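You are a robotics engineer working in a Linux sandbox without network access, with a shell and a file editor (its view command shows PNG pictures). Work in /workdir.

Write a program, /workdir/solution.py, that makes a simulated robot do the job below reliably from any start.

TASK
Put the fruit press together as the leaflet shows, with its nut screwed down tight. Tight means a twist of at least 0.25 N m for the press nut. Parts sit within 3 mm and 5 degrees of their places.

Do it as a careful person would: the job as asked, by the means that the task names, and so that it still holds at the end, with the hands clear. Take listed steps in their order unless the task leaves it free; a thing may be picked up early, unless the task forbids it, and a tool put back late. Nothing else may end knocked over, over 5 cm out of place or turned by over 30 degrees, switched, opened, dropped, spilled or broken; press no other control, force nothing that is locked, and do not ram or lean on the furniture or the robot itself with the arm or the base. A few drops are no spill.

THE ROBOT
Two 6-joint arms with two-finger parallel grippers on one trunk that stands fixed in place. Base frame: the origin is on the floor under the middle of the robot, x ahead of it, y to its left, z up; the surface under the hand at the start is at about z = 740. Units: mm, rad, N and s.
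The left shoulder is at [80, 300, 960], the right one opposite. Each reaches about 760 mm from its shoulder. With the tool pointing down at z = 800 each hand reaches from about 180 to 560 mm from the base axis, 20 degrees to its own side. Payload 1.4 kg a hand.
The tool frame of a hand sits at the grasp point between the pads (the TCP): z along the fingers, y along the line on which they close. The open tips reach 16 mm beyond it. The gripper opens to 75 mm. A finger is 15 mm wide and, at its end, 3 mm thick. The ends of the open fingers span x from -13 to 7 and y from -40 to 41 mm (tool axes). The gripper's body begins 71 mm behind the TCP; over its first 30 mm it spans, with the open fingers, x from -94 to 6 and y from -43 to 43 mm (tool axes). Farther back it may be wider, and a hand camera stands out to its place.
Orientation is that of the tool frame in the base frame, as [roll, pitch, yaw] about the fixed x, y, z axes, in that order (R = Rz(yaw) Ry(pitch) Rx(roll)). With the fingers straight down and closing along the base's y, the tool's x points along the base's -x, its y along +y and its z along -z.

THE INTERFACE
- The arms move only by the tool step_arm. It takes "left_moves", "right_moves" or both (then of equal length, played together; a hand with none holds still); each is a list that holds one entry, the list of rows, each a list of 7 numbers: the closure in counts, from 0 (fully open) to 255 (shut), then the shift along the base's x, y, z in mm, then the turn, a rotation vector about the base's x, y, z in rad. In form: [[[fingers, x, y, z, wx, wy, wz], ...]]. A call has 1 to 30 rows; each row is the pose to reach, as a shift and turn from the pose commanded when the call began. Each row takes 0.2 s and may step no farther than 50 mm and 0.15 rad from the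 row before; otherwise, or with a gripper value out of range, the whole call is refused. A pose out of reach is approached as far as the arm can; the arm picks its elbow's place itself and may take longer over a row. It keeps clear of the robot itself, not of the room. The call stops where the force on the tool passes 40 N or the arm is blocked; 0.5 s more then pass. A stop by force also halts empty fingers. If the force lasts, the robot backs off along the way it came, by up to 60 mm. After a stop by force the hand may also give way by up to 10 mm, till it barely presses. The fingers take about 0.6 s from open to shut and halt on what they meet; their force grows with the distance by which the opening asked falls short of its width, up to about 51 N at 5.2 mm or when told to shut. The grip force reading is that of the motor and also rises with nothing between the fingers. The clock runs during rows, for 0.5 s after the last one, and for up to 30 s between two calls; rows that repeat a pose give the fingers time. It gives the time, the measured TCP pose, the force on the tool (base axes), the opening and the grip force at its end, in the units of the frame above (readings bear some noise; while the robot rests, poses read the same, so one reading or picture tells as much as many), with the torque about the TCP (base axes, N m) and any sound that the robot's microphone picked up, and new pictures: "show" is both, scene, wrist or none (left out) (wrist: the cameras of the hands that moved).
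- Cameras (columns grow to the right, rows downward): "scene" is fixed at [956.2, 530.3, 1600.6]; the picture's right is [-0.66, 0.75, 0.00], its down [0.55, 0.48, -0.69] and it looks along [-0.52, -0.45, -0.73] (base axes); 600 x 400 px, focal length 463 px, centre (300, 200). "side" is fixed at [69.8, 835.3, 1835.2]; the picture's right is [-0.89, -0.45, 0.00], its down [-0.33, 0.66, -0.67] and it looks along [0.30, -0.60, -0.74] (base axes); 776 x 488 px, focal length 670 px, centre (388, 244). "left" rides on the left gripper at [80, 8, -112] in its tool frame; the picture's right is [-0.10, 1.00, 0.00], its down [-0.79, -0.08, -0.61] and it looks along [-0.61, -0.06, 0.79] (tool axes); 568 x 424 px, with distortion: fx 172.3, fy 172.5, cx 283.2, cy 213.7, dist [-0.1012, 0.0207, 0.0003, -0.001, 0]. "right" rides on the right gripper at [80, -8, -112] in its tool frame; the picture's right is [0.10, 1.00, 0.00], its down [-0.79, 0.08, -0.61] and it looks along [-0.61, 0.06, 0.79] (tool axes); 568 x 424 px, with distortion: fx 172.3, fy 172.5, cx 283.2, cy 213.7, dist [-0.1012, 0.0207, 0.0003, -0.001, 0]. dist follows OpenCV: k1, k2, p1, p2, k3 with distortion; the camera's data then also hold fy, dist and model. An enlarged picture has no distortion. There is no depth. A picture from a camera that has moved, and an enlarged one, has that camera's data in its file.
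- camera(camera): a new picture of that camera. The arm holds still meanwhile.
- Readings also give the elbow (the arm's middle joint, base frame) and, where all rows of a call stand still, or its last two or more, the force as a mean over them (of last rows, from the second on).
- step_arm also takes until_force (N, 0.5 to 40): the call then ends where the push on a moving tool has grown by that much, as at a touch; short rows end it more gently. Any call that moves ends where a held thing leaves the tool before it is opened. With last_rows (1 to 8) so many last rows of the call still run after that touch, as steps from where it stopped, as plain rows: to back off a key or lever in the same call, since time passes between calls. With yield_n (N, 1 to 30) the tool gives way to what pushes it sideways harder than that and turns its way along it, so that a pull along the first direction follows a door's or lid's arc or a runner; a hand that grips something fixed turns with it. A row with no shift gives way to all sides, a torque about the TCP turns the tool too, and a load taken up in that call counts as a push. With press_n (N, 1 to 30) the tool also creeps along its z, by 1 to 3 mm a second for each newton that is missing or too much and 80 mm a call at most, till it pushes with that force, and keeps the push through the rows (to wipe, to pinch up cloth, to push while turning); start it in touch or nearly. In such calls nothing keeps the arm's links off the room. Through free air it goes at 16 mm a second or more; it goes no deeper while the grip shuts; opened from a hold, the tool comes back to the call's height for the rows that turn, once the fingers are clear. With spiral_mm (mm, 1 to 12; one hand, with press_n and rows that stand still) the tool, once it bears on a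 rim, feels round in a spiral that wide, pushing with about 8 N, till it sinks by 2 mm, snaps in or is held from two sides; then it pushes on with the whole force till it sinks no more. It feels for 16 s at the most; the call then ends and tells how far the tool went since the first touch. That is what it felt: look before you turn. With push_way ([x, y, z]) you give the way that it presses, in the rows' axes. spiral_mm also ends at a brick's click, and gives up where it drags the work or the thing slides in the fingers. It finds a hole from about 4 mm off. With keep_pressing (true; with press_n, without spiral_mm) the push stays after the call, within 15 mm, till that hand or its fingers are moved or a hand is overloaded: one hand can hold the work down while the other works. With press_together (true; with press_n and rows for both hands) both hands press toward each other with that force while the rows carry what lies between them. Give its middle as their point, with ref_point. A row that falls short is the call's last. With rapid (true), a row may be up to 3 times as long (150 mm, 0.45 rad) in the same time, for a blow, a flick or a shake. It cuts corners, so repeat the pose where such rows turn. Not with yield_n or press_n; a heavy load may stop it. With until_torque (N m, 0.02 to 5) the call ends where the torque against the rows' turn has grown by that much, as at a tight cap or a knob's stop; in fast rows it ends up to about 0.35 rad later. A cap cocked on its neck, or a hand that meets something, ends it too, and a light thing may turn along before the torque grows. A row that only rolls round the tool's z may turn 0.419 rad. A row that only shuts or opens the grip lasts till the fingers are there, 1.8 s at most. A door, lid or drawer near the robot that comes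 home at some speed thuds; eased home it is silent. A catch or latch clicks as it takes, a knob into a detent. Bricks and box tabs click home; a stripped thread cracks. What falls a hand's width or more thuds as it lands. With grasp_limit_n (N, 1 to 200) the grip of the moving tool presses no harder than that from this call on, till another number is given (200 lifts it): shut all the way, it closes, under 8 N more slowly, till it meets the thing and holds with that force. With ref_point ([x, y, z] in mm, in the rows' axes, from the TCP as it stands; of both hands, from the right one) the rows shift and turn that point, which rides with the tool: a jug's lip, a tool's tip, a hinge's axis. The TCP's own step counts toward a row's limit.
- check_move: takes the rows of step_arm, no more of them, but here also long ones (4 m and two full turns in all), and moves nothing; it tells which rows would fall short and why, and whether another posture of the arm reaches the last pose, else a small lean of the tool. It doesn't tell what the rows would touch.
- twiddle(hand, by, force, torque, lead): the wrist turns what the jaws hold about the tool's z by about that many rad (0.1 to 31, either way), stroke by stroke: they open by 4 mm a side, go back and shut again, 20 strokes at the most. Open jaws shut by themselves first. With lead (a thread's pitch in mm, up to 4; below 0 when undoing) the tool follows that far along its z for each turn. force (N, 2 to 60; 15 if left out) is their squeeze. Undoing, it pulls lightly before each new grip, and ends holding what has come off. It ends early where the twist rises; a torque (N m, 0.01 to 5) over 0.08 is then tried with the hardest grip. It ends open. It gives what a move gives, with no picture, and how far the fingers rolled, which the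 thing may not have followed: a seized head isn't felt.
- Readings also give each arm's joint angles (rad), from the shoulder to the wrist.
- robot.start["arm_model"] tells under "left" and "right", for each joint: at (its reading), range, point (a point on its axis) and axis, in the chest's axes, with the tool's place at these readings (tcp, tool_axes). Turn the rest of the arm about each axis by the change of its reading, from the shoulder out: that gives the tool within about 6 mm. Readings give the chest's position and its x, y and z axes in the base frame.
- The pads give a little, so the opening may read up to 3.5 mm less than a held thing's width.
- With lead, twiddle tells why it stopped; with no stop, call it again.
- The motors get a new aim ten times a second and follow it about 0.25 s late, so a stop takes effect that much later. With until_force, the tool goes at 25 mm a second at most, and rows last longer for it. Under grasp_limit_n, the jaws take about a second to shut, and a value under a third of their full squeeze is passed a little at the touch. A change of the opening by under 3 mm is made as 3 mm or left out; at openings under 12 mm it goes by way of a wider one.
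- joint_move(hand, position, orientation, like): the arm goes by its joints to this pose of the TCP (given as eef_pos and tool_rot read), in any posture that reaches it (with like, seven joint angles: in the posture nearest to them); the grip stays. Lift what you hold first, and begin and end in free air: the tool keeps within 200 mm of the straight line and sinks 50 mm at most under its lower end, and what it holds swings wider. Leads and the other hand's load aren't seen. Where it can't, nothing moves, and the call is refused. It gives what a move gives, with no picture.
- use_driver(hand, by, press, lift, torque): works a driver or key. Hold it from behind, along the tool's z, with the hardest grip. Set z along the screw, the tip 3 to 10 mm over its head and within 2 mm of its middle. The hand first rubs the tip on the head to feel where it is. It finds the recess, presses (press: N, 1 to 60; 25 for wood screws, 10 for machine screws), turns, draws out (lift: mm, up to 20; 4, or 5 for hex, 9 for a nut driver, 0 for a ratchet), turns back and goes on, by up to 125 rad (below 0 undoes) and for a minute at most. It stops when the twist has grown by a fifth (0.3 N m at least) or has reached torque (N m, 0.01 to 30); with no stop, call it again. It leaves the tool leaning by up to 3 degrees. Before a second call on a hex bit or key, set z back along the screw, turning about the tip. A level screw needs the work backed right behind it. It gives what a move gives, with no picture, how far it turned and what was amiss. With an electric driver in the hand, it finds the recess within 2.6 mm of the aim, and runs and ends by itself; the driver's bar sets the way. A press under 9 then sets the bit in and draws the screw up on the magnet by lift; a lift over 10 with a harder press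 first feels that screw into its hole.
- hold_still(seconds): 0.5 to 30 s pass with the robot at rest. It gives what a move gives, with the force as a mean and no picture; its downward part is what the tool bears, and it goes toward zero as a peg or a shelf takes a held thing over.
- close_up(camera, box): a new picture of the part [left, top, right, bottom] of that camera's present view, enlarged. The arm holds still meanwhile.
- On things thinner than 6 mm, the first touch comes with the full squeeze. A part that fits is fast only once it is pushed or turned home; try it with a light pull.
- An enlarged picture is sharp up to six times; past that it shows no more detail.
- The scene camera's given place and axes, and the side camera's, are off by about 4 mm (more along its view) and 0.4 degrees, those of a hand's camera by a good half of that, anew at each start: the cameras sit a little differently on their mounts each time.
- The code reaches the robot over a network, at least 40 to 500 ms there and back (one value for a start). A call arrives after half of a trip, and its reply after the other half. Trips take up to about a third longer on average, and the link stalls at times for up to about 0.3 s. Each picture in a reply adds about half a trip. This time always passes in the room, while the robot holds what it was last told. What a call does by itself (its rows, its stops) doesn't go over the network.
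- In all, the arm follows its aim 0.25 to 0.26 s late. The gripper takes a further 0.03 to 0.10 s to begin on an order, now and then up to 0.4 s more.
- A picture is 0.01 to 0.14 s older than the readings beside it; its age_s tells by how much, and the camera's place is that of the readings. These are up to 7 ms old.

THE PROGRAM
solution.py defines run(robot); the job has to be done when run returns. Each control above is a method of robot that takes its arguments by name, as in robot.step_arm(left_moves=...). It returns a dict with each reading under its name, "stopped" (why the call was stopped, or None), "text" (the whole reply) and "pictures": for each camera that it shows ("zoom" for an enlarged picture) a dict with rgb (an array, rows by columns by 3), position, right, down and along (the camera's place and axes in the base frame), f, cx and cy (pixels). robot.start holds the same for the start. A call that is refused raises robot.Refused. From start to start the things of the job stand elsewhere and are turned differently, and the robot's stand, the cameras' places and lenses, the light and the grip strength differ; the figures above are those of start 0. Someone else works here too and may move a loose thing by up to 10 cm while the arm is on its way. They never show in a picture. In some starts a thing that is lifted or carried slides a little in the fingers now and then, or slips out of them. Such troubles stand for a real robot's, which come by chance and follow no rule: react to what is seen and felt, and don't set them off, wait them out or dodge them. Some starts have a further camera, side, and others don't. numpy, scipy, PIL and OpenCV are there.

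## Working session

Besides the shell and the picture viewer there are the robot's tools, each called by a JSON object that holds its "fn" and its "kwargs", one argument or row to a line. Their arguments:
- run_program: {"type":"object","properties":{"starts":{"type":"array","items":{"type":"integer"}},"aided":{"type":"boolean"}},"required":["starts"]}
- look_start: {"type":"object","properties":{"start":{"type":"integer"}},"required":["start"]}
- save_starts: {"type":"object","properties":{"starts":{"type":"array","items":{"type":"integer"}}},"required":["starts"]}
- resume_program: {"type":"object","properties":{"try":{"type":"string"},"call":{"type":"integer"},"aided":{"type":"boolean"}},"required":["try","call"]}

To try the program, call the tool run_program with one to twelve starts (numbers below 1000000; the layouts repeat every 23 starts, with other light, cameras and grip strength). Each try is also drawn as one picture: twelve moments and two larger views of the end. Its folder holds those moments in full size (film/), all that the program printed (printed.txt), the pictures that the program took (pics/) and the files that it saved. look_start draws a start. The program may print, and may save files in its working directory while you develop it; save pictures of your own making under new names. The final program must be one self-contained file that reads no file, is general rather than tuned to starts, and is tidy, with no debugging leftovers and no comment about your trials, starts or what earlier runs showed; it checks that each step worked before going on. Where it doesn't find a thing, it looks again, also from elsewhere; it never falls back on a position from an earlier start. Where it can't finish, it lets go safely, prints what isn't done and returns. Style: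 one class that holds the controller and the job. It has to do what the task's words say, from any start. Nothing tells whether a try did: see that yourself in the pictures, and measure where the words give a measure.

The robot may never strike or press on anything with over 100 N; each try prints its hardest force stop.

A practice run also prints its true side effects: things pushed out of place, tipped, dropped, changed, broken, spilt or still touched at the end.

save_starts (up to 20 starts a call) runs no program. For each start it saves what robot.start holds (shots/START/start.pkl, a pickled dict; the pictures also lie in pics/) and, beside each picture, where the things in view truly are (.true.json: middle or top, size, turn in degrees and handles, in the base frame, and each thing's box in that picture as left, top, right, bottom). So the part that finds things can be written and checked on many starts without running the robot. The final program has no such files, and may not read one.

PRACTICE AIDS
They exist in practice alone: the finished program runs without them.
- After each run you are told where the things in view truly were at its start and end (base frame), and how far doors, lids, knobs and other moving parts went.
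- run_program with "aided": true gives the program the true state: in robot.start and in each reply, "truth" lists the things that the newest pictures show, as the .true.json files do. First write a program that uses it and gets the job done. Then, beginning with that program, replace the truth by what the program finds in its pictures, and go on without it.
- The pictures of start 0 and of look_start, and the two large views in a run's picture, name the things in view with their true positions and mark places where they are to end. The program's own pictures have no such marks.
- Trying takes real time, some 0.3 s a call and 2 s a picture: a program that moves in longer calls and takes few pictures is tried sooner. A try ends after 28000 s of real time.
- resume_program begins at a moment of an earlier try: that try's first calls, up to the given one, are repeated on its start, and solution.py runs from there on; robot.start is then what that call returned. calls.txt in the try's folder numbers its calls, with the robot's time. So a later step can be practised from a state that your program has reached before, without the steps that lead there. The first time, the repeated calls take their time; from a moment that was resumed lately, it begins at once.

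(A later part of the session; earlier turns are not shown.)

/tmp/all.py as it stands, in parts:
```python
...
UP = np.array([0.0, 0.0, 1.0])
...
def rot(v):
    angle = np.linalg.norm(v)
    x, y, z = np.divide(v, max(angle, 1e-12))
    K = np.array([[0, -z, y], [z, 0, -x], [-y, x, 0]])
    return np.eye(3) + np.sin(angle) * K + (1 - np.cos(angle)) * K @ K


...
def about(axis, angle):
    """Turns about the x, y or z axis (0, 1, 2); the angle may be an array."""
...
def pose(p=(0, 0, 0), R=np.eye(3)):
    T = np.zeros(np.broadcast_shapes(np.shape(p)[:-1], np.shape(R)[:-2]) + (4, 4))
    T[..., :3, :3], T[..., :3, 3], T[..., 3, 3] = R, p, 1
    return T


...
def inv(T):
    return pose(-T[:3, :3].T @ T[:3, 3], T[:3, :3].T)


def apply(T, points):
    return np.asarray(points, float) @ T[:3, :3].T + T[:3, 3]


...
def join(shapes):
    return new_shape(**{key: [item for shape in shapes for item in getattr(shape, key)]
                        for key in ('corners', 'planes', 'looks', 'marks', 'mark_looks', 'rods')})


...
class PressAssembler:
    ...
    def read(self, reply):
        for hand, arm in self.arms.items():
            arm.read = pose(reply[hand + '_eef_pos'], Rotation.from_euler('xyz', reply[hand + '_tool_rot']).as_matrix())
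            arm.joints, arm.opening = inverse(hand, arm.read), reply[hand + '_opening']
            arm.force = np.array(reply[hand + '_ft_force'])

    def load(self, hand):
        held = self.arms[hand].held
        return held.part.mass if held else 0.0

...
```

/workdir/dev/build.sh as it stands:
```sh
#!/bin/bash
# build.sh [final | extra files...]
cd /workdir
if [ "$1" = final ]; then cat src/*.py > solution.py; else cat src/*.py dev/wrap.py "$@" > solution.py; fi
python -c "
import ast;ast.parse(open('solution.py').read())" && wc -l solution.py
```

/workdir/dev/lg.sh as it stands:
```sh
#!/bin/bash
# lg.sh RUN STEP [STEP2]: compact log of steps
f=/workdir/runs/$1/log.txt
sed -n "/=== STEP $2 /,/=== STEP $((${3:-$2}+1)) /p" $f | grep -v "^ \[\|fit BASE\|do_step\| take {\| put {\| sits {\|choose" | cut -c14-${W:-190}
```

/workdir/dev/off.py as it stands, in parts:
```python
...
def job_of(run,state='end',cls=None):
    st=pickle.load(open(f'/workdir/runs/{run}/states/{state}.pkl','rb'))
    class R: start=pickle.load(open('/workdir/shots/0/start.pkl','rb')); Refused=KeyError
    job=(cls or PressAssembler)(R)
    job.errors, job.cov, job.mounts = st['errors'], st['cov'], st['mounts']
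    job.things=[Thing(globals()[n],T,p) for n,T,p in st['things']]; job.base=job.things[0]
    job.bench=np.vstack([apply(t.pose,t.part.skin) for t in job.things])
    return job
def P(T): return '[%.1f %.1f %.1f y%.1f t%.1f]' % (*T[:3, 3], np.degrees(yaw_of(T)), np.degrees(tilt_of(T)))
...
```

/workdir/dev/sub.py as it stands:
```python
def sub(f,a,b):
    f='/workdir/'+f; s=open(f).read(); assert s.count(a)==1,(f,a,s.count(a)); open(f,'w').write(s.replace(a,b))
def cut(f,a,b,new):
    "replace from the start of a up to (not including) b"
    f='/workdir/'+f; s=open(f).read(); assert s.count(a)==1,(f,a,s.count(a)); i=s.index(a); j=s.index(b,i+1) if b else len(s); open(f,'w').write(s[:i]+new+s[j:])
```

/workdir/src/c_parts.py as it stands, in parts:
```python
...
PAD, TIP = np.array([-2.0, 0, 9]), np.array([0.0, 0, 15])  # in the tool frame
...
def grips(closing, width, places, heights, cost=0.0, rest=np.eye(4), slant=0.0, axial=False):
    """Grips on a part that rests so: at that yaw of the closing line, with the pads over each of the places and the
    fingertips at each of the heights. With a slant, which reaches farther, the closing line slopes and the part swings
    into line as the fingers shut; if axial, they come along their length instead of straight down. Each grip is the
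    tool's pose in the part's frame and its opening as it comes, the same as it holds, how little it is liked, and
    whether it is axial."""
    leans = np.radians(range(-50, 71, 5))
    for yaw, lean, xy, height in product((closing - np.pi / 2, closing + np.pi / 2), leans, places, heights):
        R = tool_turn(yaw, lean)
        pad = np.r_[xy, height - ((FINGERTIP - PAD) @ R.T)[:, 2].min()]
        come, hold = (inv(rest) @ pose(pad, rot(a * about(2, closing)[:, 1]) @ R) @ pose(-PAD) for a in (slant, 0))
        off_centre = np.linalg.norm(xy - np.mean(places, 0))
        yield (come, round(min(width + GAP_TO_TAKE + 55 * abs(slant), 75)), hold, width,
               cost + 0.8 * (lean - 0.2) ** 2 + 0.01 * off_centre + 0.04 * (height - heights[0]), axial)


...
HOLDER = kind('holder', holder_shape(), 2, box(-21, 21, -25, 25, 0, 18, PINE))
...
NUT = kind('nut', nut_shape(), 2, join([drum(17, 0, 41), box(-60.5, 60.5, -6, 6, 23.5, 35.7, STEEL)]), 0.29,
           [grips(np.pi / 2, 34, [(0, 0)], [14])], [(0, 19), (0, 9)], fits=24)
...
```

{"fn": "resume_program", "kwargs": {
  "try": "023_start11",
  "call": 131,
  "aided": true
}}

```text
start 11: the program ran to its end; ended at 309 s after 48 calls; force stops 0; side effects: none; picture: runs/025_start11/film.png
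truly, at the start (base frame, mm): oak stave middle [174.0, 610.0, 798.0], turned -39.0 degrees; oak stave middle [207.0, 584.0, 798.0], turned -39.0 degrees; oak stave middle [240.0, 558.0, 798.0], turned -39.0 degrees; oak stave middle [273.0, 531.0, 798.0], turned -39.0 degrees; oak stave middle [305.0, 505.0, 798.0], turned -39.0 degrees; oak stave middle [578.0, 187.0, 798.0], turned -42.0 degrees; oak stave middle [609.0, 158.0, 798.0], turned -42.0 degrees; oak stave middle [640.0, 130.0, 798.0], turned -42.0 degrees; oak stave middle [671.0, 102.0, 798.0], turned -42.0 degrees; oak stave middle [702.0, 74.0, 798.0], turned -42.0 degrees; steel hoop middle [335.0, 726.0, 751.0], turned -13.0 degrees; half plate middle [447.0, 206.0, 761.0], turned -25.0 degrees; press block middle [579.0, 311.0, 773.0], turned -15.0 degrees; half plate middle [536.0, 68.0, 761.0], turned -55.0 degrees; press block middle [730.0, 236.0, 773.0], turned -12.0 degrees; thrust collar middle [271.0, 380.0, 748.0], turned -61.0 degrees
truly, at the end (base frame, mm): oak stave middle [174.0, 610.0, 798.0], turned -39.0 degrees; oak stave middle [207.0, 584.0, 798.0], turned -39.0 degrees; oak stave middle [240.0, 558.0, 798.0], turned -39.0 degrees; oak stave middle [273.0, 531.0, 798.0], turned -39.0 degrees; oak stave middle [305.0, 505.0, 798.0], turned -39.0 degrees; oak stave middle [578.0, 187.0, 798.0], turned -42.0 degrees; oak stave middle [609.0, 158.0, 798.0], turned -42.0 degrees; oak stave middle [640.0, 130.0, 798.0], turned -42.0 degrees; oak stave middle [671.0, 102.0, 798.0], turned -42.0 degrees; oak stave middle [702.0, 74.0, 798.0], turned -42.0 degrees; steel hoop middle [335.0, 726.0, 751.0], turned -13.0 degrees; half plate middle [460.0, 389.0, 806.0], turned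 -45.0 degrees; press block middle [421.0, 386.0, 840.0], turned -45.0 degrees; half plate middle [419.0, 347.0, 806.0], turned 135.0 degrees; press block middle [458.0, 349.0, 840.0], turned 135.0 degrees; thrust collar middle [271.0, 380.0, 748.0], turned -61.0 degrees
```

```bash
cd /workdir && W=150 dev/lg.sh 025_start11 4 | head -60
```

```text
 === STEP 4 after call 131
   relay {block left merit 0.00 w24/38 lean -50 pad [  0. -34.  50.] [731.3 235.9 740.0 y-11.4 t0.0] -> [-0.0 -25.5 67.0 y-90.0 t0.0]} wa
    -> {block left merit 3.11 w24/75 lean 30 pad [ 0.  0. 44.] [731.3 235.9 740.0 y-11.4 t0.0] -> [113.7 -152.1 0.0 y104.9 t0.0] RELAY}
   -> {block left merit 3.11 w24/75 lean 30 pad [ 0.  0. 44.] [731.3 235.9 740.0 y-11.4 t0.0] -> [113.7 -152.1 0.0 y104.9 t0.0] RELAY}
   travel left [701.3 248.4 818.6 y57.1 t129.3]
    . call 132 l 27 miss [0.8  1.66 0.73] F [ 0.5 -0.8  0.5] open 74.7
   fit BLOCK (v1) sup 0.78 n 149 [0.4 -1.3 -1.1 | -1.2 -0.7 -1.5] [731.7 234.6 738.9 y-12.9 t1.3] TRUE-EST [-1.36  0.7   1.11] yaw -12.0 
   . call 134 l 1 miss [-2.12  0.33 -3.44] F [-6.3 -0.9  0.7] open 74.7
   . call 135 l 3 miss [-0.53  1.62 -0.2 ] F [-5.1 -0.4  0.9] open 74.7
   . call 136 l 1 miss [0.54 1.42 0.22] F [-4.8 -0.5  1.2] open 74.7
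   . call 137 l 1 miss [1.94 0.81 1.02] F [-5.  -0.7  0.7] open 74.7
   . call 138 l 1 miss [-1.03  1.69 -3.18] F [ 4.1 -0.8 -2.1] open 74.7
   . call 139 l 1 miss [-1.06 -0.65 -2.47] F [ 0.1 -0.6 -0.1] open 74.7
   . call 140 l 1 miss [-1.    0.86 -2.06] F [-0.1 -0.1 -0.8] open 74.7
   . call 141 l 1 miss [-0.11  0.77  0.56] F [ 4.4  0.4 -0.3] open 74.7
   . call 143 l 4 miss [2.04 0.87 1.19] F [ 4.8 -0.1 -1.6] open 23.5
   travel left [623.2 335.4 819.3 y-120.0 t150.0]
    . call 145 l 22 miss [ 1.43 -0.92  0.2 ] F [-6.6  0.6  0. ] open 23.5
   examine_hold left True
    fit BLOCK (v2) sup 0.31 n 116 [-2.1 -1.2 0.5 | 0.3 1.5 -1.2] [625.6 338.8 765.7 y148.9 t1.3] TRUE-EST [ -0.38   2.25 -13.72] yaw 149.
    fit BLOCK (v2) sup 0.69 n 96 [-1.9 -0.4 -13.7 | 1.6 0.6 -1.2] [625.8 339.6 751.5 y148.9 t1.5] TRUE-EST [-0.06  2.17  0.53] yaw 149.0 
    fit BLOCK (v2) sup 0.70 n 95 [-1.9 -0.4 -13.8 | 1.6 0.6 -1.2] [625.8 339.6 751.4 y148.9 t1.5] TRUE-EST [-0.09  2.15  0.6 ] yaw 149.0 
   . call 147 l 1 miss [-0.26  0.72 -3.42] F [ 5.  -0.3 -2.5] open 23.5
   . call 148 l 1 miss [ 1.9  -1.66  2.69] F [ 4.2  0.3 -0.9] open 23.5
   . call 149 l 1 miss [ 1.6   0.34 -0.34] F [ 7.4  0.5 -0.5] open 23.5
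   . call 150 l 1 miss [-1.75 -0.8  -0.96] F [-1.6 -0.5 -0.8] open 23.5
   . call 151 l 1 miss [-0.01  0.04  0.6 ] F [4.4 0.2 0.4] open 23.5
   . call 152 l 3 miss [0.91 1.09 3.45] F [ 3.9 -0.1  2.5] open 23.5
   leave left
    . call 153 l 1 miss [0.56 1.04 2.59] F [-4.5 -0.4 -1.9] open 23.5
    . call 155 l 4 miss [ 1.6  -1.    5.07] F [-0.1 -0.7 -0.8] open 33.4
   -> {block left merit 3.90 w24/38 lean 30 pad [ 0. 34. 52.] [626.3 340.9 740.0 y150.0 t0.0] -> [-0.0 -25.5 67.0 y90.0 t0.0]}
   travel left [606.2 306.1 839.1 y-120.0 t150.0]
    . call 156 l 5 miss [0.94 0.12 2.17] F [ 7.3 -0.8  0.2] open 37.4
   fit BLOCK (v3) sup 0.69 n 122 [2.6 -1.0 1.6 | -0.1 0.0 -0.0] [628.9 339.9 741.6 y150.0 t0.1] TRUE-EST [ 0.07  2.02 -1.57] yaw 150.0 ti
   . call 158 l 1 miss [-0.18 -0.11  3.37] F [-1.1  0.   1.4] open 37.4
   . call 159 l 4 miss [1.   2.   1.05] F [-1.   0.3  0.4] open 37.4
   . call 160 l 1 miss [-0.05  0.48  0.38] F [-1.3 -0.2  1. ] open 37.4
   . call 162 l 4 miss [-1.39  0.61 -2.92] F [-1.3  0.6 -2.3] open 23.4
   travel left [433.8 315.7 900.1 y-134.9 t149.9]
    . call 163 l 18 miss [1.48 1.08 2.15] F [ 1.7 -0.5 -0.6] open 23.4
   examine_hold left True
    fit BLOCK (v4 v5) sup 0.54 n 132 [1.5 1.2 -2.2 | -1.1 -0.0 0.4] [464.9 346.1 840.6 y135.8 t1.2] TRUE-EST [ 0.2  -0.82 -0.55] yaw 135.
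    fit BLOCK (v4 v5) sup 0.53 n 127 [1.9 1.6 -2.4 | -1.0 -0.1 0.6] [465.3 346.5 840.3 y136.0 t1.2] TRUE-EST [-0.12 -1.19 -0.28] yaw 135.
    fit BLOCK (v4 v5) sup 0.53 n 128 [1.9 1.7 -2.5 | -1.0 -0.1 0.6] [465.3 346.6 840.2 y136.0 t1.2] TRUE-EST [-0.2  -1.27 -0.21] yaw 135.
   . call 166 l 3 miss [0.06 0.27 1.21] F [ 2.4  0.1 -1.2] open 23.4
   . call 167 l 1 miss [ 0.72 -0.57 -0.12] F [0.  0.9 0.5] open 23.4
   lower left [456.4 349.7 807.0 y135.1 t0.0] 12.00
    . call 168 l 3 miss [2.3  0.   2.95] F [-0.6 -0.5  4.1] open 23.4
    -> True
   . call 169 l 1 miss [2.16 0.9  1.05] F [ 0.7 -0.5 -0.4] open 23.4
   . call 170 l 1 miss [ 2.37 -0.95  0.69] F [1.3 1.2 0.3] open 23.4
   . call 171 l 1 miss [ 1.6  -0.09  0.4 ] F [-2.4  0.5 -0.8] open 23.4
   . call 172 l 1 miss [ 1.79 -0.39  0.8 ] F [ 0.   0.3 -1.2] open 23.4
   . call 173 l 1 miss [ 1.67 -0.97  0.7 ] F [-1.1 -0.1 -0.9] open 23.4
   . call 174 l 1 miss [1.36 0.44 0.48] F [-1.  -0.4  0. ] open 23.4
   leave left
    . call 175 l 1 miss [-0.14 -0.1   0.11] F [-1.6  0.   0.1] open 23.4
    . call 177 l 4 miss [-2.93 -1.44 -0.86] F [-0.5 -0.4 -1.9] open 33.4
   fit BLOCK (v6 v7) sup 0.59 n 191 [1.3 0.6 -1.0 | 0.8 0.2 -0.6] [457.7 350.3 806.0 y134.5 t0.8] TRUE-EST [ 0.21 -0.8   1.02] yaw 135.0 
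```

```bash
cd /workdir && python - <<'E'
exec(open('/workdir/dev/sub.py').read())
sub('src/c_parts.py',"""        come, hold = (inv(rest) @ pose(pad, rot(a * about(2, closing)[:, 1]) @ R) @ pose(-PAD) for a in (slant, 0))
""","""        come = inv(rest) @ pose(pad, rot(slant * about(2, closing)[:, 1]) @ R) @ pose(-PAD)
        hold = inv(rest) @ pose(pad + 18 * abs(slant) * UP, R) @ pose(-PAD)
""")
sub('src/c_parts.py',"""the closing line slopes and the part swings
    into line as the fingers shut; if axial, they come along their length instead of straight down. Each grip is the
    tool's pose in the part's frame and its opening as it comes, the same as it holds, how little it is liked, and
    whether it is axial.""","""the closing line slopes and the part swings
    into line about its top edge as the fingers shut; if axial, they come along their length instead of straight down.
    Each grip is the tool's pose in the part's frame and its opening as it comes, the same as it holds, how little it
    is liked, and whether it is axial.""")
E
dev/build.sh; df -h /workdir | tail -1; du -sh runs
```

```text
2004 solution.py
/dev/vda        252G  5.2G   76G   7% /
2.4G	runs
```

{"fn": "run_program", "kwargs": {
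  "starts": [1,3,4,7,8,9],
  "aided": true
}}

```text
start 1: the program ran to its end; ended at 867 s after 548 calls; force stops 0; side effects: none; picture: runs/026_start1/film.png
truly, at the start (base frame, mm): oak stave middle [521.0, 320.0, 798.0], turned -92.0 degrees; oak stave middle [520.0, 278.0, 798.0], turned -92.0 degrees; oak stave middle [518.0, 236.0, 798.0], turned -92.0 degrees; oak stave middle [517.0, 194.0, 798.0], turned -92.0 degrees; oak stave middle [516.0, 152.0, 798.0], turned -92.0 degrees; oak stave middle [487.0, -238.0, 798.0], turned -91.0 degrees; oak stave middle [486.0, -280.0, 798.0], turned -91.0 degrees; oak stave middle [486.0, -322.0, 798.0], turned -91.0 degrees; oak stave middle [485.0, -364.0, 798.0], turned -91.0 degrees; oak stave middle [485.0, -406.0, 798.0], turned -91.0 degrees; steel hoop middle [684.0, 297.0, 751.0], turned -81.0 degrees; half plate middle [409.0, -163.0, 761.0], turned -87.0 degrees; press block middle [603.0, -233.0, 773.0], turned -96.0 degrees; half plate middle [387.0, -385.0, 761.0], turned -110.0 degrees; press block middle [614.0, -321.0, 773.0], turned -75.0 degrees; thrust collar middle [436.0, 129.0, 748.0], turned -105.0 degrees
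truly, at the end (base frame, mm): oak stave middle [520.0, 17.0, 835.0], turned -90.0 degrees; oak stave middle [584.0, -30.0, 835.0], turned -162.0 degrees; oak stave middle [457.0, -71.0, 835.0], turned -162.0 degrees; oak stave middle [456.0, -29.0, 835.0], turned 162.0 degrees; oak stave middle [560.0, 4.0, 835.0], turned -126.0 degrees; oak stave middle [481.0, -104.0, 835.0], turned -126.0 degrees; oak stave middle [481.0, 4.0, 835.0], turned -53.0 degrees; oak stave middle [520.0, -117.0, 835.0], turned -89.0 degrees; oak stave middle [560.0, -104.0, 835.0], turned -54.0 degrees; oak stave middle [584.0, -71.0, 835.0], turned -18.0 degrees; steel hoop middle [520.0, -50.0, 876.0], turned -124.0 degrees; half plate middle [491.0, -50.0, 806.0], turned 90.0 degrees; press block middle [522.0, -23.0, 840.0], turned -89.0 degrees; half plate middle [549.0, -50.0, 806.0], turned -90.0 degrees; press block middle [520.0, -76.0, 840.0], turned -89.0 degrees; thrust collar middle [521.0, -51.0, 881.0], turned -105.0 degrees
the press is put together and its nut is tight

start 3: the program ran to its end; ended at 1064 s after 585 calls; force stops 0; side effects: none; picture: runs/026_start3/film.png
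truly, at the start (base frame, mm): oak stave middle [518.0, 325.0, 798.0], turned -91.0 degrees; oak stave middle [517.0, 284.0, 798.0], turned -91.0 degrees; oak stave middle [516.0, 242.0, 798.0], turned -91.0 degrees; oak stave middle [515.0, 200.0, 798.0], turned -91.0 degrees; oak stave middle [514.0, 158.0, 798.0], turned -91.0 degrees; oak stave middle [486.0, -232.0, 798.0], turned -86.0 degrees; oak stave middle [488.0, -274.0, 798.0], turned -86.0 degrees; oak stave middle [491.0, -316.0, 798.0], turned -86.0 degrees; oak stave middle [494.0, -357.0, 798.0], turned -86.0 degrees; oak stave middle [496.0, -399.0, 798.0], turned -86.0 degrees; steel hoop middle [687.0, 285.0, 751.0], turned -85.0 degrees; half plate middle [387.0, -240.0, 761.0], turned -68.0 degrees; press block middle [590.0, -260.0, 773.0], turned -80.0 degrees; half plate middle [394.0, -419.0, 761.0], turned -72.0 degrees; press block middle [640.0, -332.0, 773.0], turned -119.0 degrees; thrust collar middle [380.0, 60.0, 748.0], turned -74.0 degrees
truly, at the end (base frame, mm): oak stave middle [584.0, -29.0, 835.0], turned -162.0 degrees; oak stave middle [456.0, -71.0, 835.0], turned -162.0 degrees; oak stave middle [456.0, -29.0, 835.0], turned 162.0 degrees; oak stave middle [481.0, -104.0, 835.0], turned -126.0 degrees; oak stave middle [559.0, 4.0, 835.0], turned -126.0 degrees; oak stave middle [481.0, 4.0, 835.0], turned -54.0 degrees; oak stave middle [520.0, 17.0, 835.0], turned -90.0 degrees; oak stave middle [520.0, -117.0, 835.0], turned -90.0 degrees; oak stave middle [560.0, -104.0, 835.0], turned -54.0 degrees; oak stave middle [584.0, -70.0, 835.0], turned -18.0 degrees; steel hoop middle [520.0, -50.0, 877.0], turned -132.0 degrees; half plate middle [550.0, -50.0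, 806.0], turned -90.0 degrees; press block middle [520.0, -24.0, 840.0], turned -90.0 degrees; half plate middle [491.0, -51.0, 806.0], turned 90.0 degrees; press block middle [521.0, -75.0, 840.0], turned -90.0 degrees; thrust collar middle [520.0, -51.0, 881.0], turned -22.0 degrees
the press is put together and its nut is tight

start 4: the program ran to its end; ended at 1037 s after 615 calls; force stops 0; side effects: none; picture: runs/026_start4/film.png
truly, at the start (base frame, mm): oak stave middle [515.0, 318.0, 798.0], turned -88.0 degrees; oak stave middle [516.0, 276.0, 798.0], turned -88.0 degrees; oak stave middle [517.0, 234.0, 798.0], turned -88.0 degrees; oak stave middle [518.0, 192.0, 798.0], turned -88.0 degrees; oak stave middle [520.0, 150.0, 798.0], turned -88.0 degrees; oak stave middle [509.0, -279.0, 798.0], turned -88.0 degrees; oak stave middle [511.0, -321.0, 798.0], turned -88.0 degrees; oak stave middle [513.0, -363.0, 798.0], turned -88.0 degrees; oak stave middle [514.0, -405.0, 798.0], turned -88.0 degrees; oak stave middle [516.0, -447.0, 798.0], turned -88.0 degrees; steel hoop middle [650.0, 260.0, 751.0], turned -90.0 degrees; half plate middle [395.0, -168.0, 761.0], turned -65.0 degrees; press block middle [644.0, -232.0, 773.0], turned -65.0 degrees; half plate middle [412.0, -400.0, 761.0], turned -80.0 degrees; press block middle [622.0, -306.0, 773.0], turned -82.0 degrees; thrust collar middle [418.0, 121.0, 748.0], turned -100.0 degrees
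truly, at the end (base frame, mm): oak stave middle [456.0, -71.0, 835.0], turned -162.0 degrees; oak stave middle [560.0, 4.0, 835.0], turned -126.0 degrees; oak stave middle [456.0, -29.0, 835.0], turned 162.0 degrees; oak stave middle [520.0, 17.0, 835.0], turned -90.0 degrees; oak stave middle [480.0, -104.0, 835.0], turned -126.0 degrees; oak stave middle [481.0, 4.0, 835.0], turned -54.0 degrees; oak stave middle [520.0, -117.0, 835.0], turned -90.0 degrees; oak stave middle [559.0, -104.0, 835.0], turned -54.0 degrees; oak stave middle [584.0, -71.0, 835.0], turned -18.0 degrees; oak stave middle [584.0, -30.0, 835.0], turned 18.0 degrees; steel hoop middle [521.0, -51.0, 876.0], turned -100.0 degrees; half plate middle [550.0, -50.0, 806.0], turned -90.0 degrees; press block middle [519.0, -75.0, 840.0], turned -90.0 degrees; half plate middle [491.0, -51.0, 806.0], turned 90.0 degrees; press block middle [520.0, -24.0, 840.0], turned -89.0 degrees; thrust collar middle [521.0, -51.0, 881.0], turned -42.0 degrees
the press is put together and its nut is tight

start 7: the program ran to its end; ended at 1004 s after 595 calls; force stops 0; side effects: none; picture: runs/026_start7/film.png
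truly, at the start (base frame, mm): oak stave middle [547.0, 347.0, 798.0], turned -94.0 degrees; oak stave middle [544.0, 305.0, 798.0], turned -94.0 degrees; oak stave middle [541.0, 263.0, 798.0], turned -94.0 degrees; oak stave middle [538.0, 222.0, 798.0], turned -94.0 degrees; oak stave middle [535.0, 180.0, 798.0], turned -94.0 degrees; oak stave middle [547.0, -230.0, 798.0], turned -89.0 degrees; oak stave middle [548.0, -272.0, 798.0], turned -89.0 degrees; oak stave middle [549.0, -314.0, 798.0], turned -89.0 degrees; oak stave middle [550.0, -356.0, 798.0], turned -89.0 degrees; oak stave middle [551.0, -398.0, 798.0], turned -89.0 degrees; steel hoop middle [751.0, 243.0, 751.0], turned -87.0 degrees; half plate middle [435.0, -227.0, 761.0], turned -108.0 degrees; press block middle [683.0, -183.0, 773.0], turned -66.0 degrees; half plate middle [432.0, -374.0, 761.0], turned -93.0 degrees; press block middle [685.0, -280.0, 773.0], turned -72.0 degrees; thrust collar middle [420.0, 58.0, 748.0], turned -80.0 degrees
truly, at the end (base frame, mm): oak stave middle [530.0, 4.0, 835.0], turned 126.0 degrees; oak stave middle [531.0, -104.0, 835.0], turned -126.0 degrees; oak stave middle [570.0, 17.0, 835.0], turned -90.0 degrees; oak stave middle [506.0, -71.0, 835.0], turned -162.0 degrees; oak stave middle [610.0, 4.0, 835.0], turned -126.0 degrees; oak stave middle [506.0, -29.0, 835.0], turned -18.0 degrees; oak stave middle [570.0, -117.0, 835.0], turned -90.0 degrees; oak stave middle [610.0, -104.0, 835.0], turned -54.0 degrees; oak stave middle [634.0, -71.0, 835.0], turned -18.0 degrees; oak stave middle [634.0, -29.0, 835.0], turned 18.0 degrees; steel hoop middle [570.0, -49.0, 877.0], turned -51.0 degrees; half plate middle [601.0, -50.0,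 806.0], turned -90.0 degrees; press block middle [571.0, -75.0, 840.0], turned -90.0 degrees; half plate middle [540.0, -50.0, 806.0], turned 90.0 degrees; press block middle [571.0, -24.0, 840.0], turned -90.0 degrees; thrust collar middle [571.0, -51.0, 881.0], turned -49.0 degrees
the press is put together and its nut is tight

start 8: the program ran to its end; ended at 837 s after 581 calls; force stops 0; side effects: none; picture: runs/026_start8/film.png
truly, at the start (base frame, mm): oak stave middle [520.0, 177.0, 798.0], turned -99.0 degrees; oak stave middle [514.0, 135.0, 798.0], turned -99.0 degrees; oak stave middle [508.0, 94.0, 798.0], turned -99.0 degrees; oak stave middle [502.0, 52.0, 798.0], turned -99.0 degrees; oak stave middle [495.0, 10.0, 798.0], turned -99.0 degrees; oak stave middle [505.0, -290.0, 798.0], turned -83.0 degrees; oak stave middle [510.0, -332.0, 798.0], turned -83.0 degrees; oak stave middle [516.0, -373.0, 798.0], turned -83.0 degrees; oak stave middle [521.0, -415.0, 798.0], turned -83.0 degrees; oak stave middle [527.0, -456.0, 798.0], turned -83.0 degrees; steel hoop middle [741.0, 164.0, 751.0], turned -110.0 degrees; half plate middle [411.0, -334.0, 761.0], turned -84.0 degrees; press block middle [632.0, -319.0, 773.0], turned -117.0 degrees; half plate middle [421.0, -480.0, 761.0], turned -83.0 degrees; press block middle [663.0, -404.0, 773.0], turned -101.0 degrees; thrust collar middle [379.0, -97.0, 748.0], turned -98.0 degrees
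truly, at the end (base frame, mm): oak stave middle [457.0, -171.0, 835.0], turned -162.0 degrees; oak stave middle [481.0, -204.0, 835.0], turned -126.0 degrees; oak stave middle [456.0, -129.0, 835.0], turned -18.0 degrees; oak stave middle [583.0, -170.0, 835.0], turned -18.0 degrees; oak stave middle [584.0, -130.0, 835.0], turned -162.0 degrees; oak stave middle [481.0, -96.0, 835.0], turned -54.0 degrees; oak stave middle [520.0, -84.0, 835.0], turned -90.0 degrees; oak stave middle [520.0, -217.0, 835.0], turned -90.0 degrees; oak stave middle [559.0, -204.0, 835.0], turned -54.0 degrees; oak stave middle [560.0, -96.0, 835.0], turned -125.0 degrees; steel hoop middle [521.0, -150.0, 877.0], turned -85.0 degrees; half plate middle [551.0, -150.0, 806.0], turned -91.0 degrees; press block middle [520.0, -125.0, 840.0], turned -90.0 degrees; half plate middle [490.0, -150.0, 806.0], turned 90.0 degrees; press block middle [520.0, -176.0, 840.0], turned -90.0 degrees; thrust collar middle [521.0, -150.0, 881.0], turned -65.0 degrees
the press is put together and its nut is tight

start 9: the program ran to its end; ended at 862 s after 560 calls; force stops 0; side effects: none; picture: runs/026_start9/film.png
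truly, at the start (base frame, mm): oak stave middle [487.0, 277.0, 798.0], turned -90.0 degrees; oak stave middle [487.0, 235.0, 798.0], turned -90.0 degrees; oak stave middle [487.0, 193.0, 798.0], turned -90.0 degrees; oak stave middle [487.0, 151.0, 798.0], turned -90.0 degrees; oak stave middle [486.0, 109.0, 798.0], turned -90.0 degrees; oak stave middle [486.0, -198.0, 798.0], turned -81.0 degrees; oak stave middle [492.0, -239.0, 798.0], turned -81.0 degrees; oak stave middle [499.0, -281.0, 798.0], turned -81.0 degrees; oak stave middle [505.0, -322.0, 798.0], turned -81.0 degrees; oak stave middle [511.0, -364.0, 798.0], turned -81.0 degrees; steel hoop middle [637.0, 316.0, 751.0], turned -67.0 degrees; half plate middle [387.0, -159.0, 761.0], turned -112.0 degrees; press block middle [616.0, -188.0, 773.0], turned -70.0 degrees; half plate middle [399.0, -426.0, 761.0], turned -77.0 degrees; press block middle [605.0, -275.0, 773.0], turned -80.0 degrees; thrust collar middle [401.0, 87.0, 748.0], turned -67.0 degrees
truly, at the end (base frame, mm): oak stave middle [457.0, -71.0, 835.0], turned -162.0 degrees; oak stave middle [520.0, 17.0, 835.0], turned -90.0 degrees; oak stave middle [456.0, -30.0, 835.0], turned 162.0 degrees; oak stave middle [559.0, 4.0, 835.0], turned -126.0 degrees; oak stave middle [584.0, -70.0, 835.0], turned -18.0 degrees; oak stave middle [481.0, -104.0, 835.0], turned -126.0 degrees; oak stave middle [481.0, 4.0, 835.0], turned -54.0 degrees; oak stave middle [520.0, -117.0, 835.0], turned -90.0 degrees; oak stave middle [560.0, -104.0, 835.0], turned -54.0 degrees; oak stave middle [584.0, -30.0, 835.0], turned 18.0 degrees; steel hoop middle [521.0, -50.0, 877.0], turned -78.0 degrees; half plate middle [549.0, -51.0,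 806.0], turned -90.0 degrees; press block middle [521.0, -76.0, 840.0], turned -90.0 degrees; half plate middle [490.0, -51.0, 806.0], turned 91.0 degrees; press block middle [521.0, -24.0, 840.0], turned -90.0 degrees; thrust collar middle [519.0, -49.0, 881.0], turned -38.0 degrees
the press is put together and its nut is tight
```

```bash
cd /workdir && ls runs/026_start1 runs/026_start1/film; cat runs/026_start1/printed.txt; for s in 1 3 4 7 8 9; do echo "== $s: takes $(grep -c ' take {' runs/026_start$s/log.txt) nudges $(grep ' take {' runs/026_start$s/log.txt | grep -c NUDGE) relays $(grep ' take {' runs/026_start$s/log.txt | grep -c RELAY) jiggles $(grep -c ' jiggle ' runs/026_start$s/log.txt) hunts $(grep -c ' hunt ' runs/026_start$s/log.txt) lowerfail $(grep -A12 ' lower ' runs/026_start$s/log.txt | grep -c '\-> False') cranks $(grep -c ' crank ' runs/026_start$s/log.txt) $(tail -1 runs/026_start$s/log.txt)"; done; cat start0/pics/000_scene.json | head -50
```

```text
runs/026_start1:
calls.txt
film
film.png
fits
log.txt
pics
printed.txt
rec.pkl
solution.py
states

runs/026_start1/film:
00_0s.png
01_26s.png
02_68s.png
03_115s.png
04_148s.png
05_221s.png
06_275s.png
07_389s.png
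08_481s.png
09_595s.png
10_821s.png
11_867s.png
the press is put together and its nut is tight
== 1: takes 19 nudges 0 relays 1 jiggles 3 hunts 0 lowerfail 0 cranks 14  866.6  1668  END cpu 97
== 3: takes 19 nudges 0 relays 1 jiggles 3 hunts 0 lowerfail 0 cranks 14 1063.4  1795  END cpu 96
== 4: takes 19 nudges 0 relays 0 jiggles 9 hunts 0 lowerfail 0 cranks 14 1036.8  1818  END cpu 97
== 7: takes 18 nudges 0 relays 0 jiggles 4 hunts 1 lowerfail 0 cranks 14 1003.9  1791  END cpu 96
== 8: takes 18 nudges 0 relays 0 jiggles 4 hunts 0 lowerfail 0 cranks 14  837.0  1669  END cpu 93
== 9: takes 18 nudges 0 relays 0 jiggles 5 hunts 0 lowerfail 0 cranks 14  861.6  1664  END cpu 93
{"position": [956.2, 530.3, 1600.6], "right": [-0.6582, 0.7529, 0.0], "down": [0.5482, 0.4793, -0.6854], "along": [-0.516, -0.4511, -0.7282], "f": 462.7, "cx": 300.0, "cy": 200.0, "age_s": 0.021}
```

View /workdir/runs/026_start1/film.png

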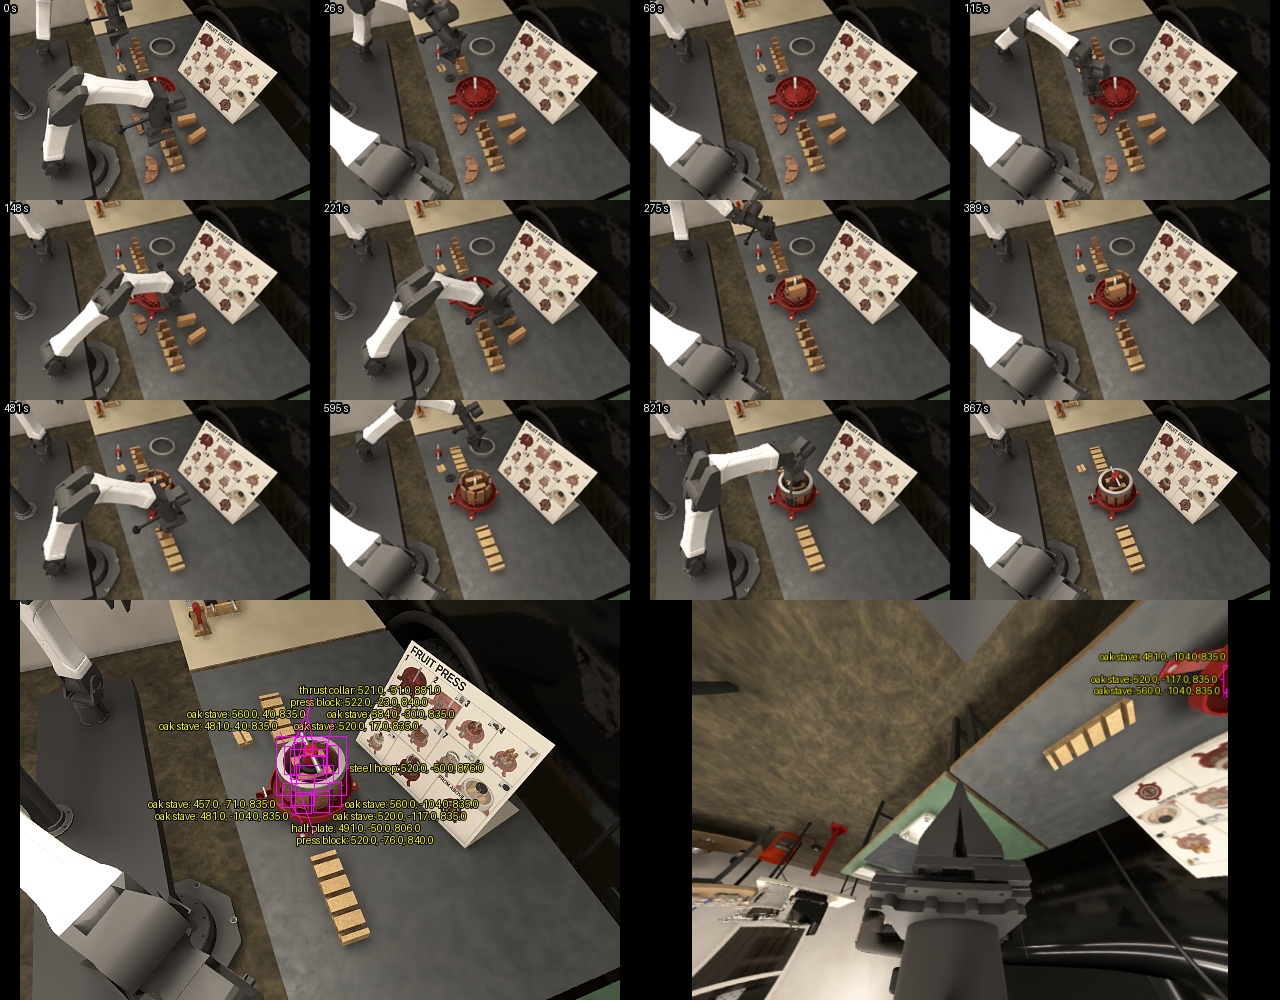

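```bash
cd /workdir && grep -n -B14 -A1 " hunt " runs/026_start7/log.txt | grep -v "fit BASE" | cut -c1-190; cat > dev/moved.py <<'E'
exec(open('/workdir/dev/off.py').read())
import re
for run in sys.argv[1:]:
    s=int(run.split('start')[1])%23
    tr=json.load(open(glob.glob(f'/workdir/shots/{s}/**/*scene*.true.json',recursive=True)[0]))
    tr=tr if isinstance(tr,list) else tr.get('things',tr)
    J=job_of(run,'00'); out=[]
    for t in J.things:
        n={'stave':'oak stave','half plate':'half plate','block':'press block','hoop':'steel hoop','collar':'thrust collar'}.get(t.part.name)
        c=apply(t.pose,t.part.middle)
        d=[np.linalg.norm((c-x['centre'])[:2]) for x in tr if x['name']==n]
        if d and min(d)>9: out.append('%s %.0f'%(n,min(d)))
    print(run,out,[ (t.part.name,P(t.pose)) for t in J.things if t.part in (NUT,HOLDER)] if 0 else '', ' '.join(P(t.pose) for t in J.things if t.part is NUT or t.part is HOLDER))
E
python dev/moved.py 026_start{1,3,4,7,8,9} 023_start{2,6,11} 021_start{0,5,11}
```

```text
628- 639.8  1282    . call 379 l 1 miss [-1.46 -0.66 -3.98] F [-1.2  1.8 -2. ] open 8.9
629- 640.8  1284    . call 380 l 1 miss [-0.26 -0.3  -2.5 ] F [ 2.5 -1.2  0. ] open 8.9
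630- 641.8  1286    . call 381 l 1 miss [-0.12  0.73  1.94] F [-4.1  2.  -1.9] open 8.9
631- 642.8  1288    . call 382 l 1 miss [2.19 0.1  2.52] F [-3.9  1.6 -0.5] open 8.9
632- 642.8  1288    lower left [503.6 -67.6 785.0 y18.0 t0.0] 24.00
633- 644.2  1291     . call 383 l 3 miss [-0.82 -0.12 -2.29] F [-5.1  3.6 -1.2] open 8.9
634- 645.6  1294     . call 384 l 3 miss [-0.24 -1.12  7.24] F [ 3.1 -2.1  2.8] open 8.9
635- 645.6  1294     -> True
636- 645.6  1294    leave left
637- 646.5  1296     . call 385 l 1 miss [-0.54  0.29 -0.  ] F [-1.   0.4  0.1] open 8.9
638- 649.5  1300     . call 387 l 4 miss [ 1.64  1.34 -0.09] F [-6.5  3.8 -1.4] open 18.9
641- 649.5  1305    fit STAVE (v88 v89) sup 0.47 n 134 [0.2 -0.4 -0.1 | 0.3 0.0 0.1] [503.7 -68.0 784.9 y18.1 t0.3] TRUE-EST [ 2.28 -2.76  0.1 ] yaw -162.0 tilt 0
642: 649.5  1305   hunt stave[503.7 -68.0 784.9 y18.1 t0.3] [-63.9 -20.8 45.0 y-162.0 t0.0]
643- 649.5  1305    travel right [477.2 -131.2 997.9 y-106.6 t154.2]
026_start1 []  [415.6 210.0 740.0 y6.6 t0.0] [429.0 331.1 740.0 y77.0 t0.0]
026_start3 []  [403.2 228.5 740.0 y20.4 t0.0] [405.6 357.0 740.0 y87.6 t0.0]
026_start4 []  [441.3 197.0 740.0 y-10.8 t0.0] [424.4 319.4 740.0 y80.5 t0.0]
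026_start7 []  [422.3 207.5 740.0 y179.8 t0.0] [423.3 334.1 740.0 y108.6 t0.0]
026_start8 []  [403.3 2.9 740.0 y151.1 t0.0] [379.8 227.8 740.0 y75.4 t0.0]
026_start9 []  [398.5 217.7 740.0 y17.4 t0.0] [368.4 359.9 740.0 y91.0 t0.0]
023_start2 []  [455.2 229.3 740.0 y169.6 t0.0] [435.0 382.0 740.0 y110.1 t0.0]
023_start6 []  [434.7 207.4 740.0 y6.8 t0.0] [436.7 348.5 740.0 y81.8 t0.0]
023_start11 []  [83.6 531.9 740.0 y146.5 t0.0] [157.9 443.0 740.0 y29.4 t0.0]
021_start0 []  [515.9 90.7 740.0 y30.7 t0.0] [410.6 356.8 740.0 y102.8 t0.0]
021_start5 []  [199.5 422.0 740.0 y40.3 t0.0] [112.7 565.1 740.0 y148.9 t0.0]
021_start11 []  [83.9 532.4 740.0 y137.3 t0.0] [157.6 443.2 740.0 y29.3 t0.0]
```

```bash
cd /workdir && grep -l "slipped\|left the tool" runs/*/log.txt runs/*/printed.txt 2>/dev/null; for f in $(grep -l "slipped\|left the tool" runs/*/log.txt); do echo == $f; grep -n -m1 -B9 "left the tool" $f | grep -v "fit " | cut -c1-170; done; for r in runs/019* runs/021* runs/023* runs/026*; do echo $r $(grep -c ' take {' $r/log.txt); done | tr '\n' ' '
```

```text
runs/019_start6/log.txt
runs/019_start8/log.txt
runs/023_start2/log.txt
runs/019_start6/printed.txt
runs/019_start8/printed.txt
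runs/023_start2/printed.txt
== runs/019_start6/log.txt
271- 265.0   342    travel right [529.6 -390.9 887.9 y91.6 t135.0]
272- 270.7   346     . call 151 r 14 miss [ 1.54 -0.1   0.12] F [ 1.  -0.1 -0.4] open 47.0
274- 271.9   348    . call 153 r 1 miss [-0.49  1.34 -1.  ] F [ 5.5  1.3 -0.5] open 47.0
275- 273.1   349    . call 154 r 3 miss [-1.14 -0.36 -0.16] F [ 0.  -0.1  0.7] open 47.0
276- 273.9   350    . call 155 r 1 miss [-0.64 -0.82  0.46] F [-2.1 -0.4  0.3] open 47.0
277- 276.6   354    . call 157 r 4 miss [-0.37 -2.22 -1.13] F [ 0.9 -0.2 -1.2] open 32.0
278- 276.6   354   put {stave right merit 3.69 w33 lean 45 pad [ 0.  0. 95.] [529.9 -398.7 748.0 y-88.4 t0.0] -> [63.9 20.8 46.1 y18.0 t0.0]}
279- 276.6   354    travel right [621.4 -28.3 922.4 y-161.9 t134.9]
280: 281.8   360     ROBOT step_arm stopped in row 22 (right hand): the held thing left the tool; the commanded pose is now the measured one ['heard: thud', 'stopped in r
== runs/019_start8/log.txt
885- 798.7  1051    . call 521 l 2 miss [-3.11 -2.09 -8.29] F [ 6.2 -1.5 -0.5] open 29.2
886- 799.5  1052    . call 522 l 1 miss [-0.55 -0.68 -3.04] F [ 4.5 -0.5 -1.2] open 29.2
887- 800.6  1053    . call 523 l 3 miss [ 1.54 -2.    3.69] F [-0.9 -0.4  1.2] open 29.2
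888- 801.4  1053    . call 524 l 1 miss [ 0.31 -1.51  1.03] F [-4.1 -0.1  0.2] open 29.2
889- 802.2  1054    . call 525 l 1 miss [ 0.92 -0.93  0.5 ] F [ 2.6  0.4 -0.8] open 29.2
890- 804.8  1056    . call 527 l 4 miss [2.34 1.49 5.11] F [ 7.1 -1.4 -2.3] open 13.7
891- 804.8  1056   put {hoop left merit 3.73 w15 lean 50 pad [70.  0. 21.] [739.8 167.5 740.0 y85.9 t0.0] -> [0.0 0.0 127.1 y70.0 t0.0]}
892- 804.8  1056    travel left [535.8 -81.0 927.1 y160.1 t129.4]
893: 806.5  1058     ROBOT step_arm stopped in row 3 (left hand): the held thing left the tool; the commanded pose is now the measured one ['stopped in row 3 (left hand):
== runs/023_start2/log.txt
177- 218.3   220    . call 95 r 3 miss [-0.65 -0.03 -0.82] F [0.8 0.4 2.3] open 48.1
178- 221.2   223    . call 97 r 4 miss [-1.3  -0.86 -0.06] F [ 1.5 -0.2 -1.8] open 33.3
179- 221.2   223   put {half plate right merit 3.85 w34/48 lean 15 pad [33.  0. 34.] [434.3 -279.5 740.0 y-18.0 t0.0] -> [-83.1 -289.2 0.0 y180.0 t0.0] RELAY}
180- 221.2   223    travel right [458.9 -284.5 809.5 y90.0 t165.1]
181- 230.2   231     . call 99 r 21 miss [-1.39 -0.42 -1.02] F [-3.4 -1.2  0.3] open 33.3
182- 230.2   231    examine_hold right True
186: 232.5   234    ROBOT step_arm stopped in row 2 (right hand): the held thing left the tool; the commanded pose is now the measured one ['stopped in row 2 (right hand)
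runs/019_start13 17 runs/019_start2 12 runs/019_start3 12 runs/019_start5 8 runs/019_start6 6 runs/019_start8 24 runs/021_start0 22 runs/021_start11 7 runs/021_start5 19 runs/023_start11 6 runs/023_start2 20 runs/023_start6 20 runs/026_start1 19 runs/026_start3 19 runs/026_start4 19 runs/026_start7 18 runs/026_start8 18 runs/026_start9 18 
```

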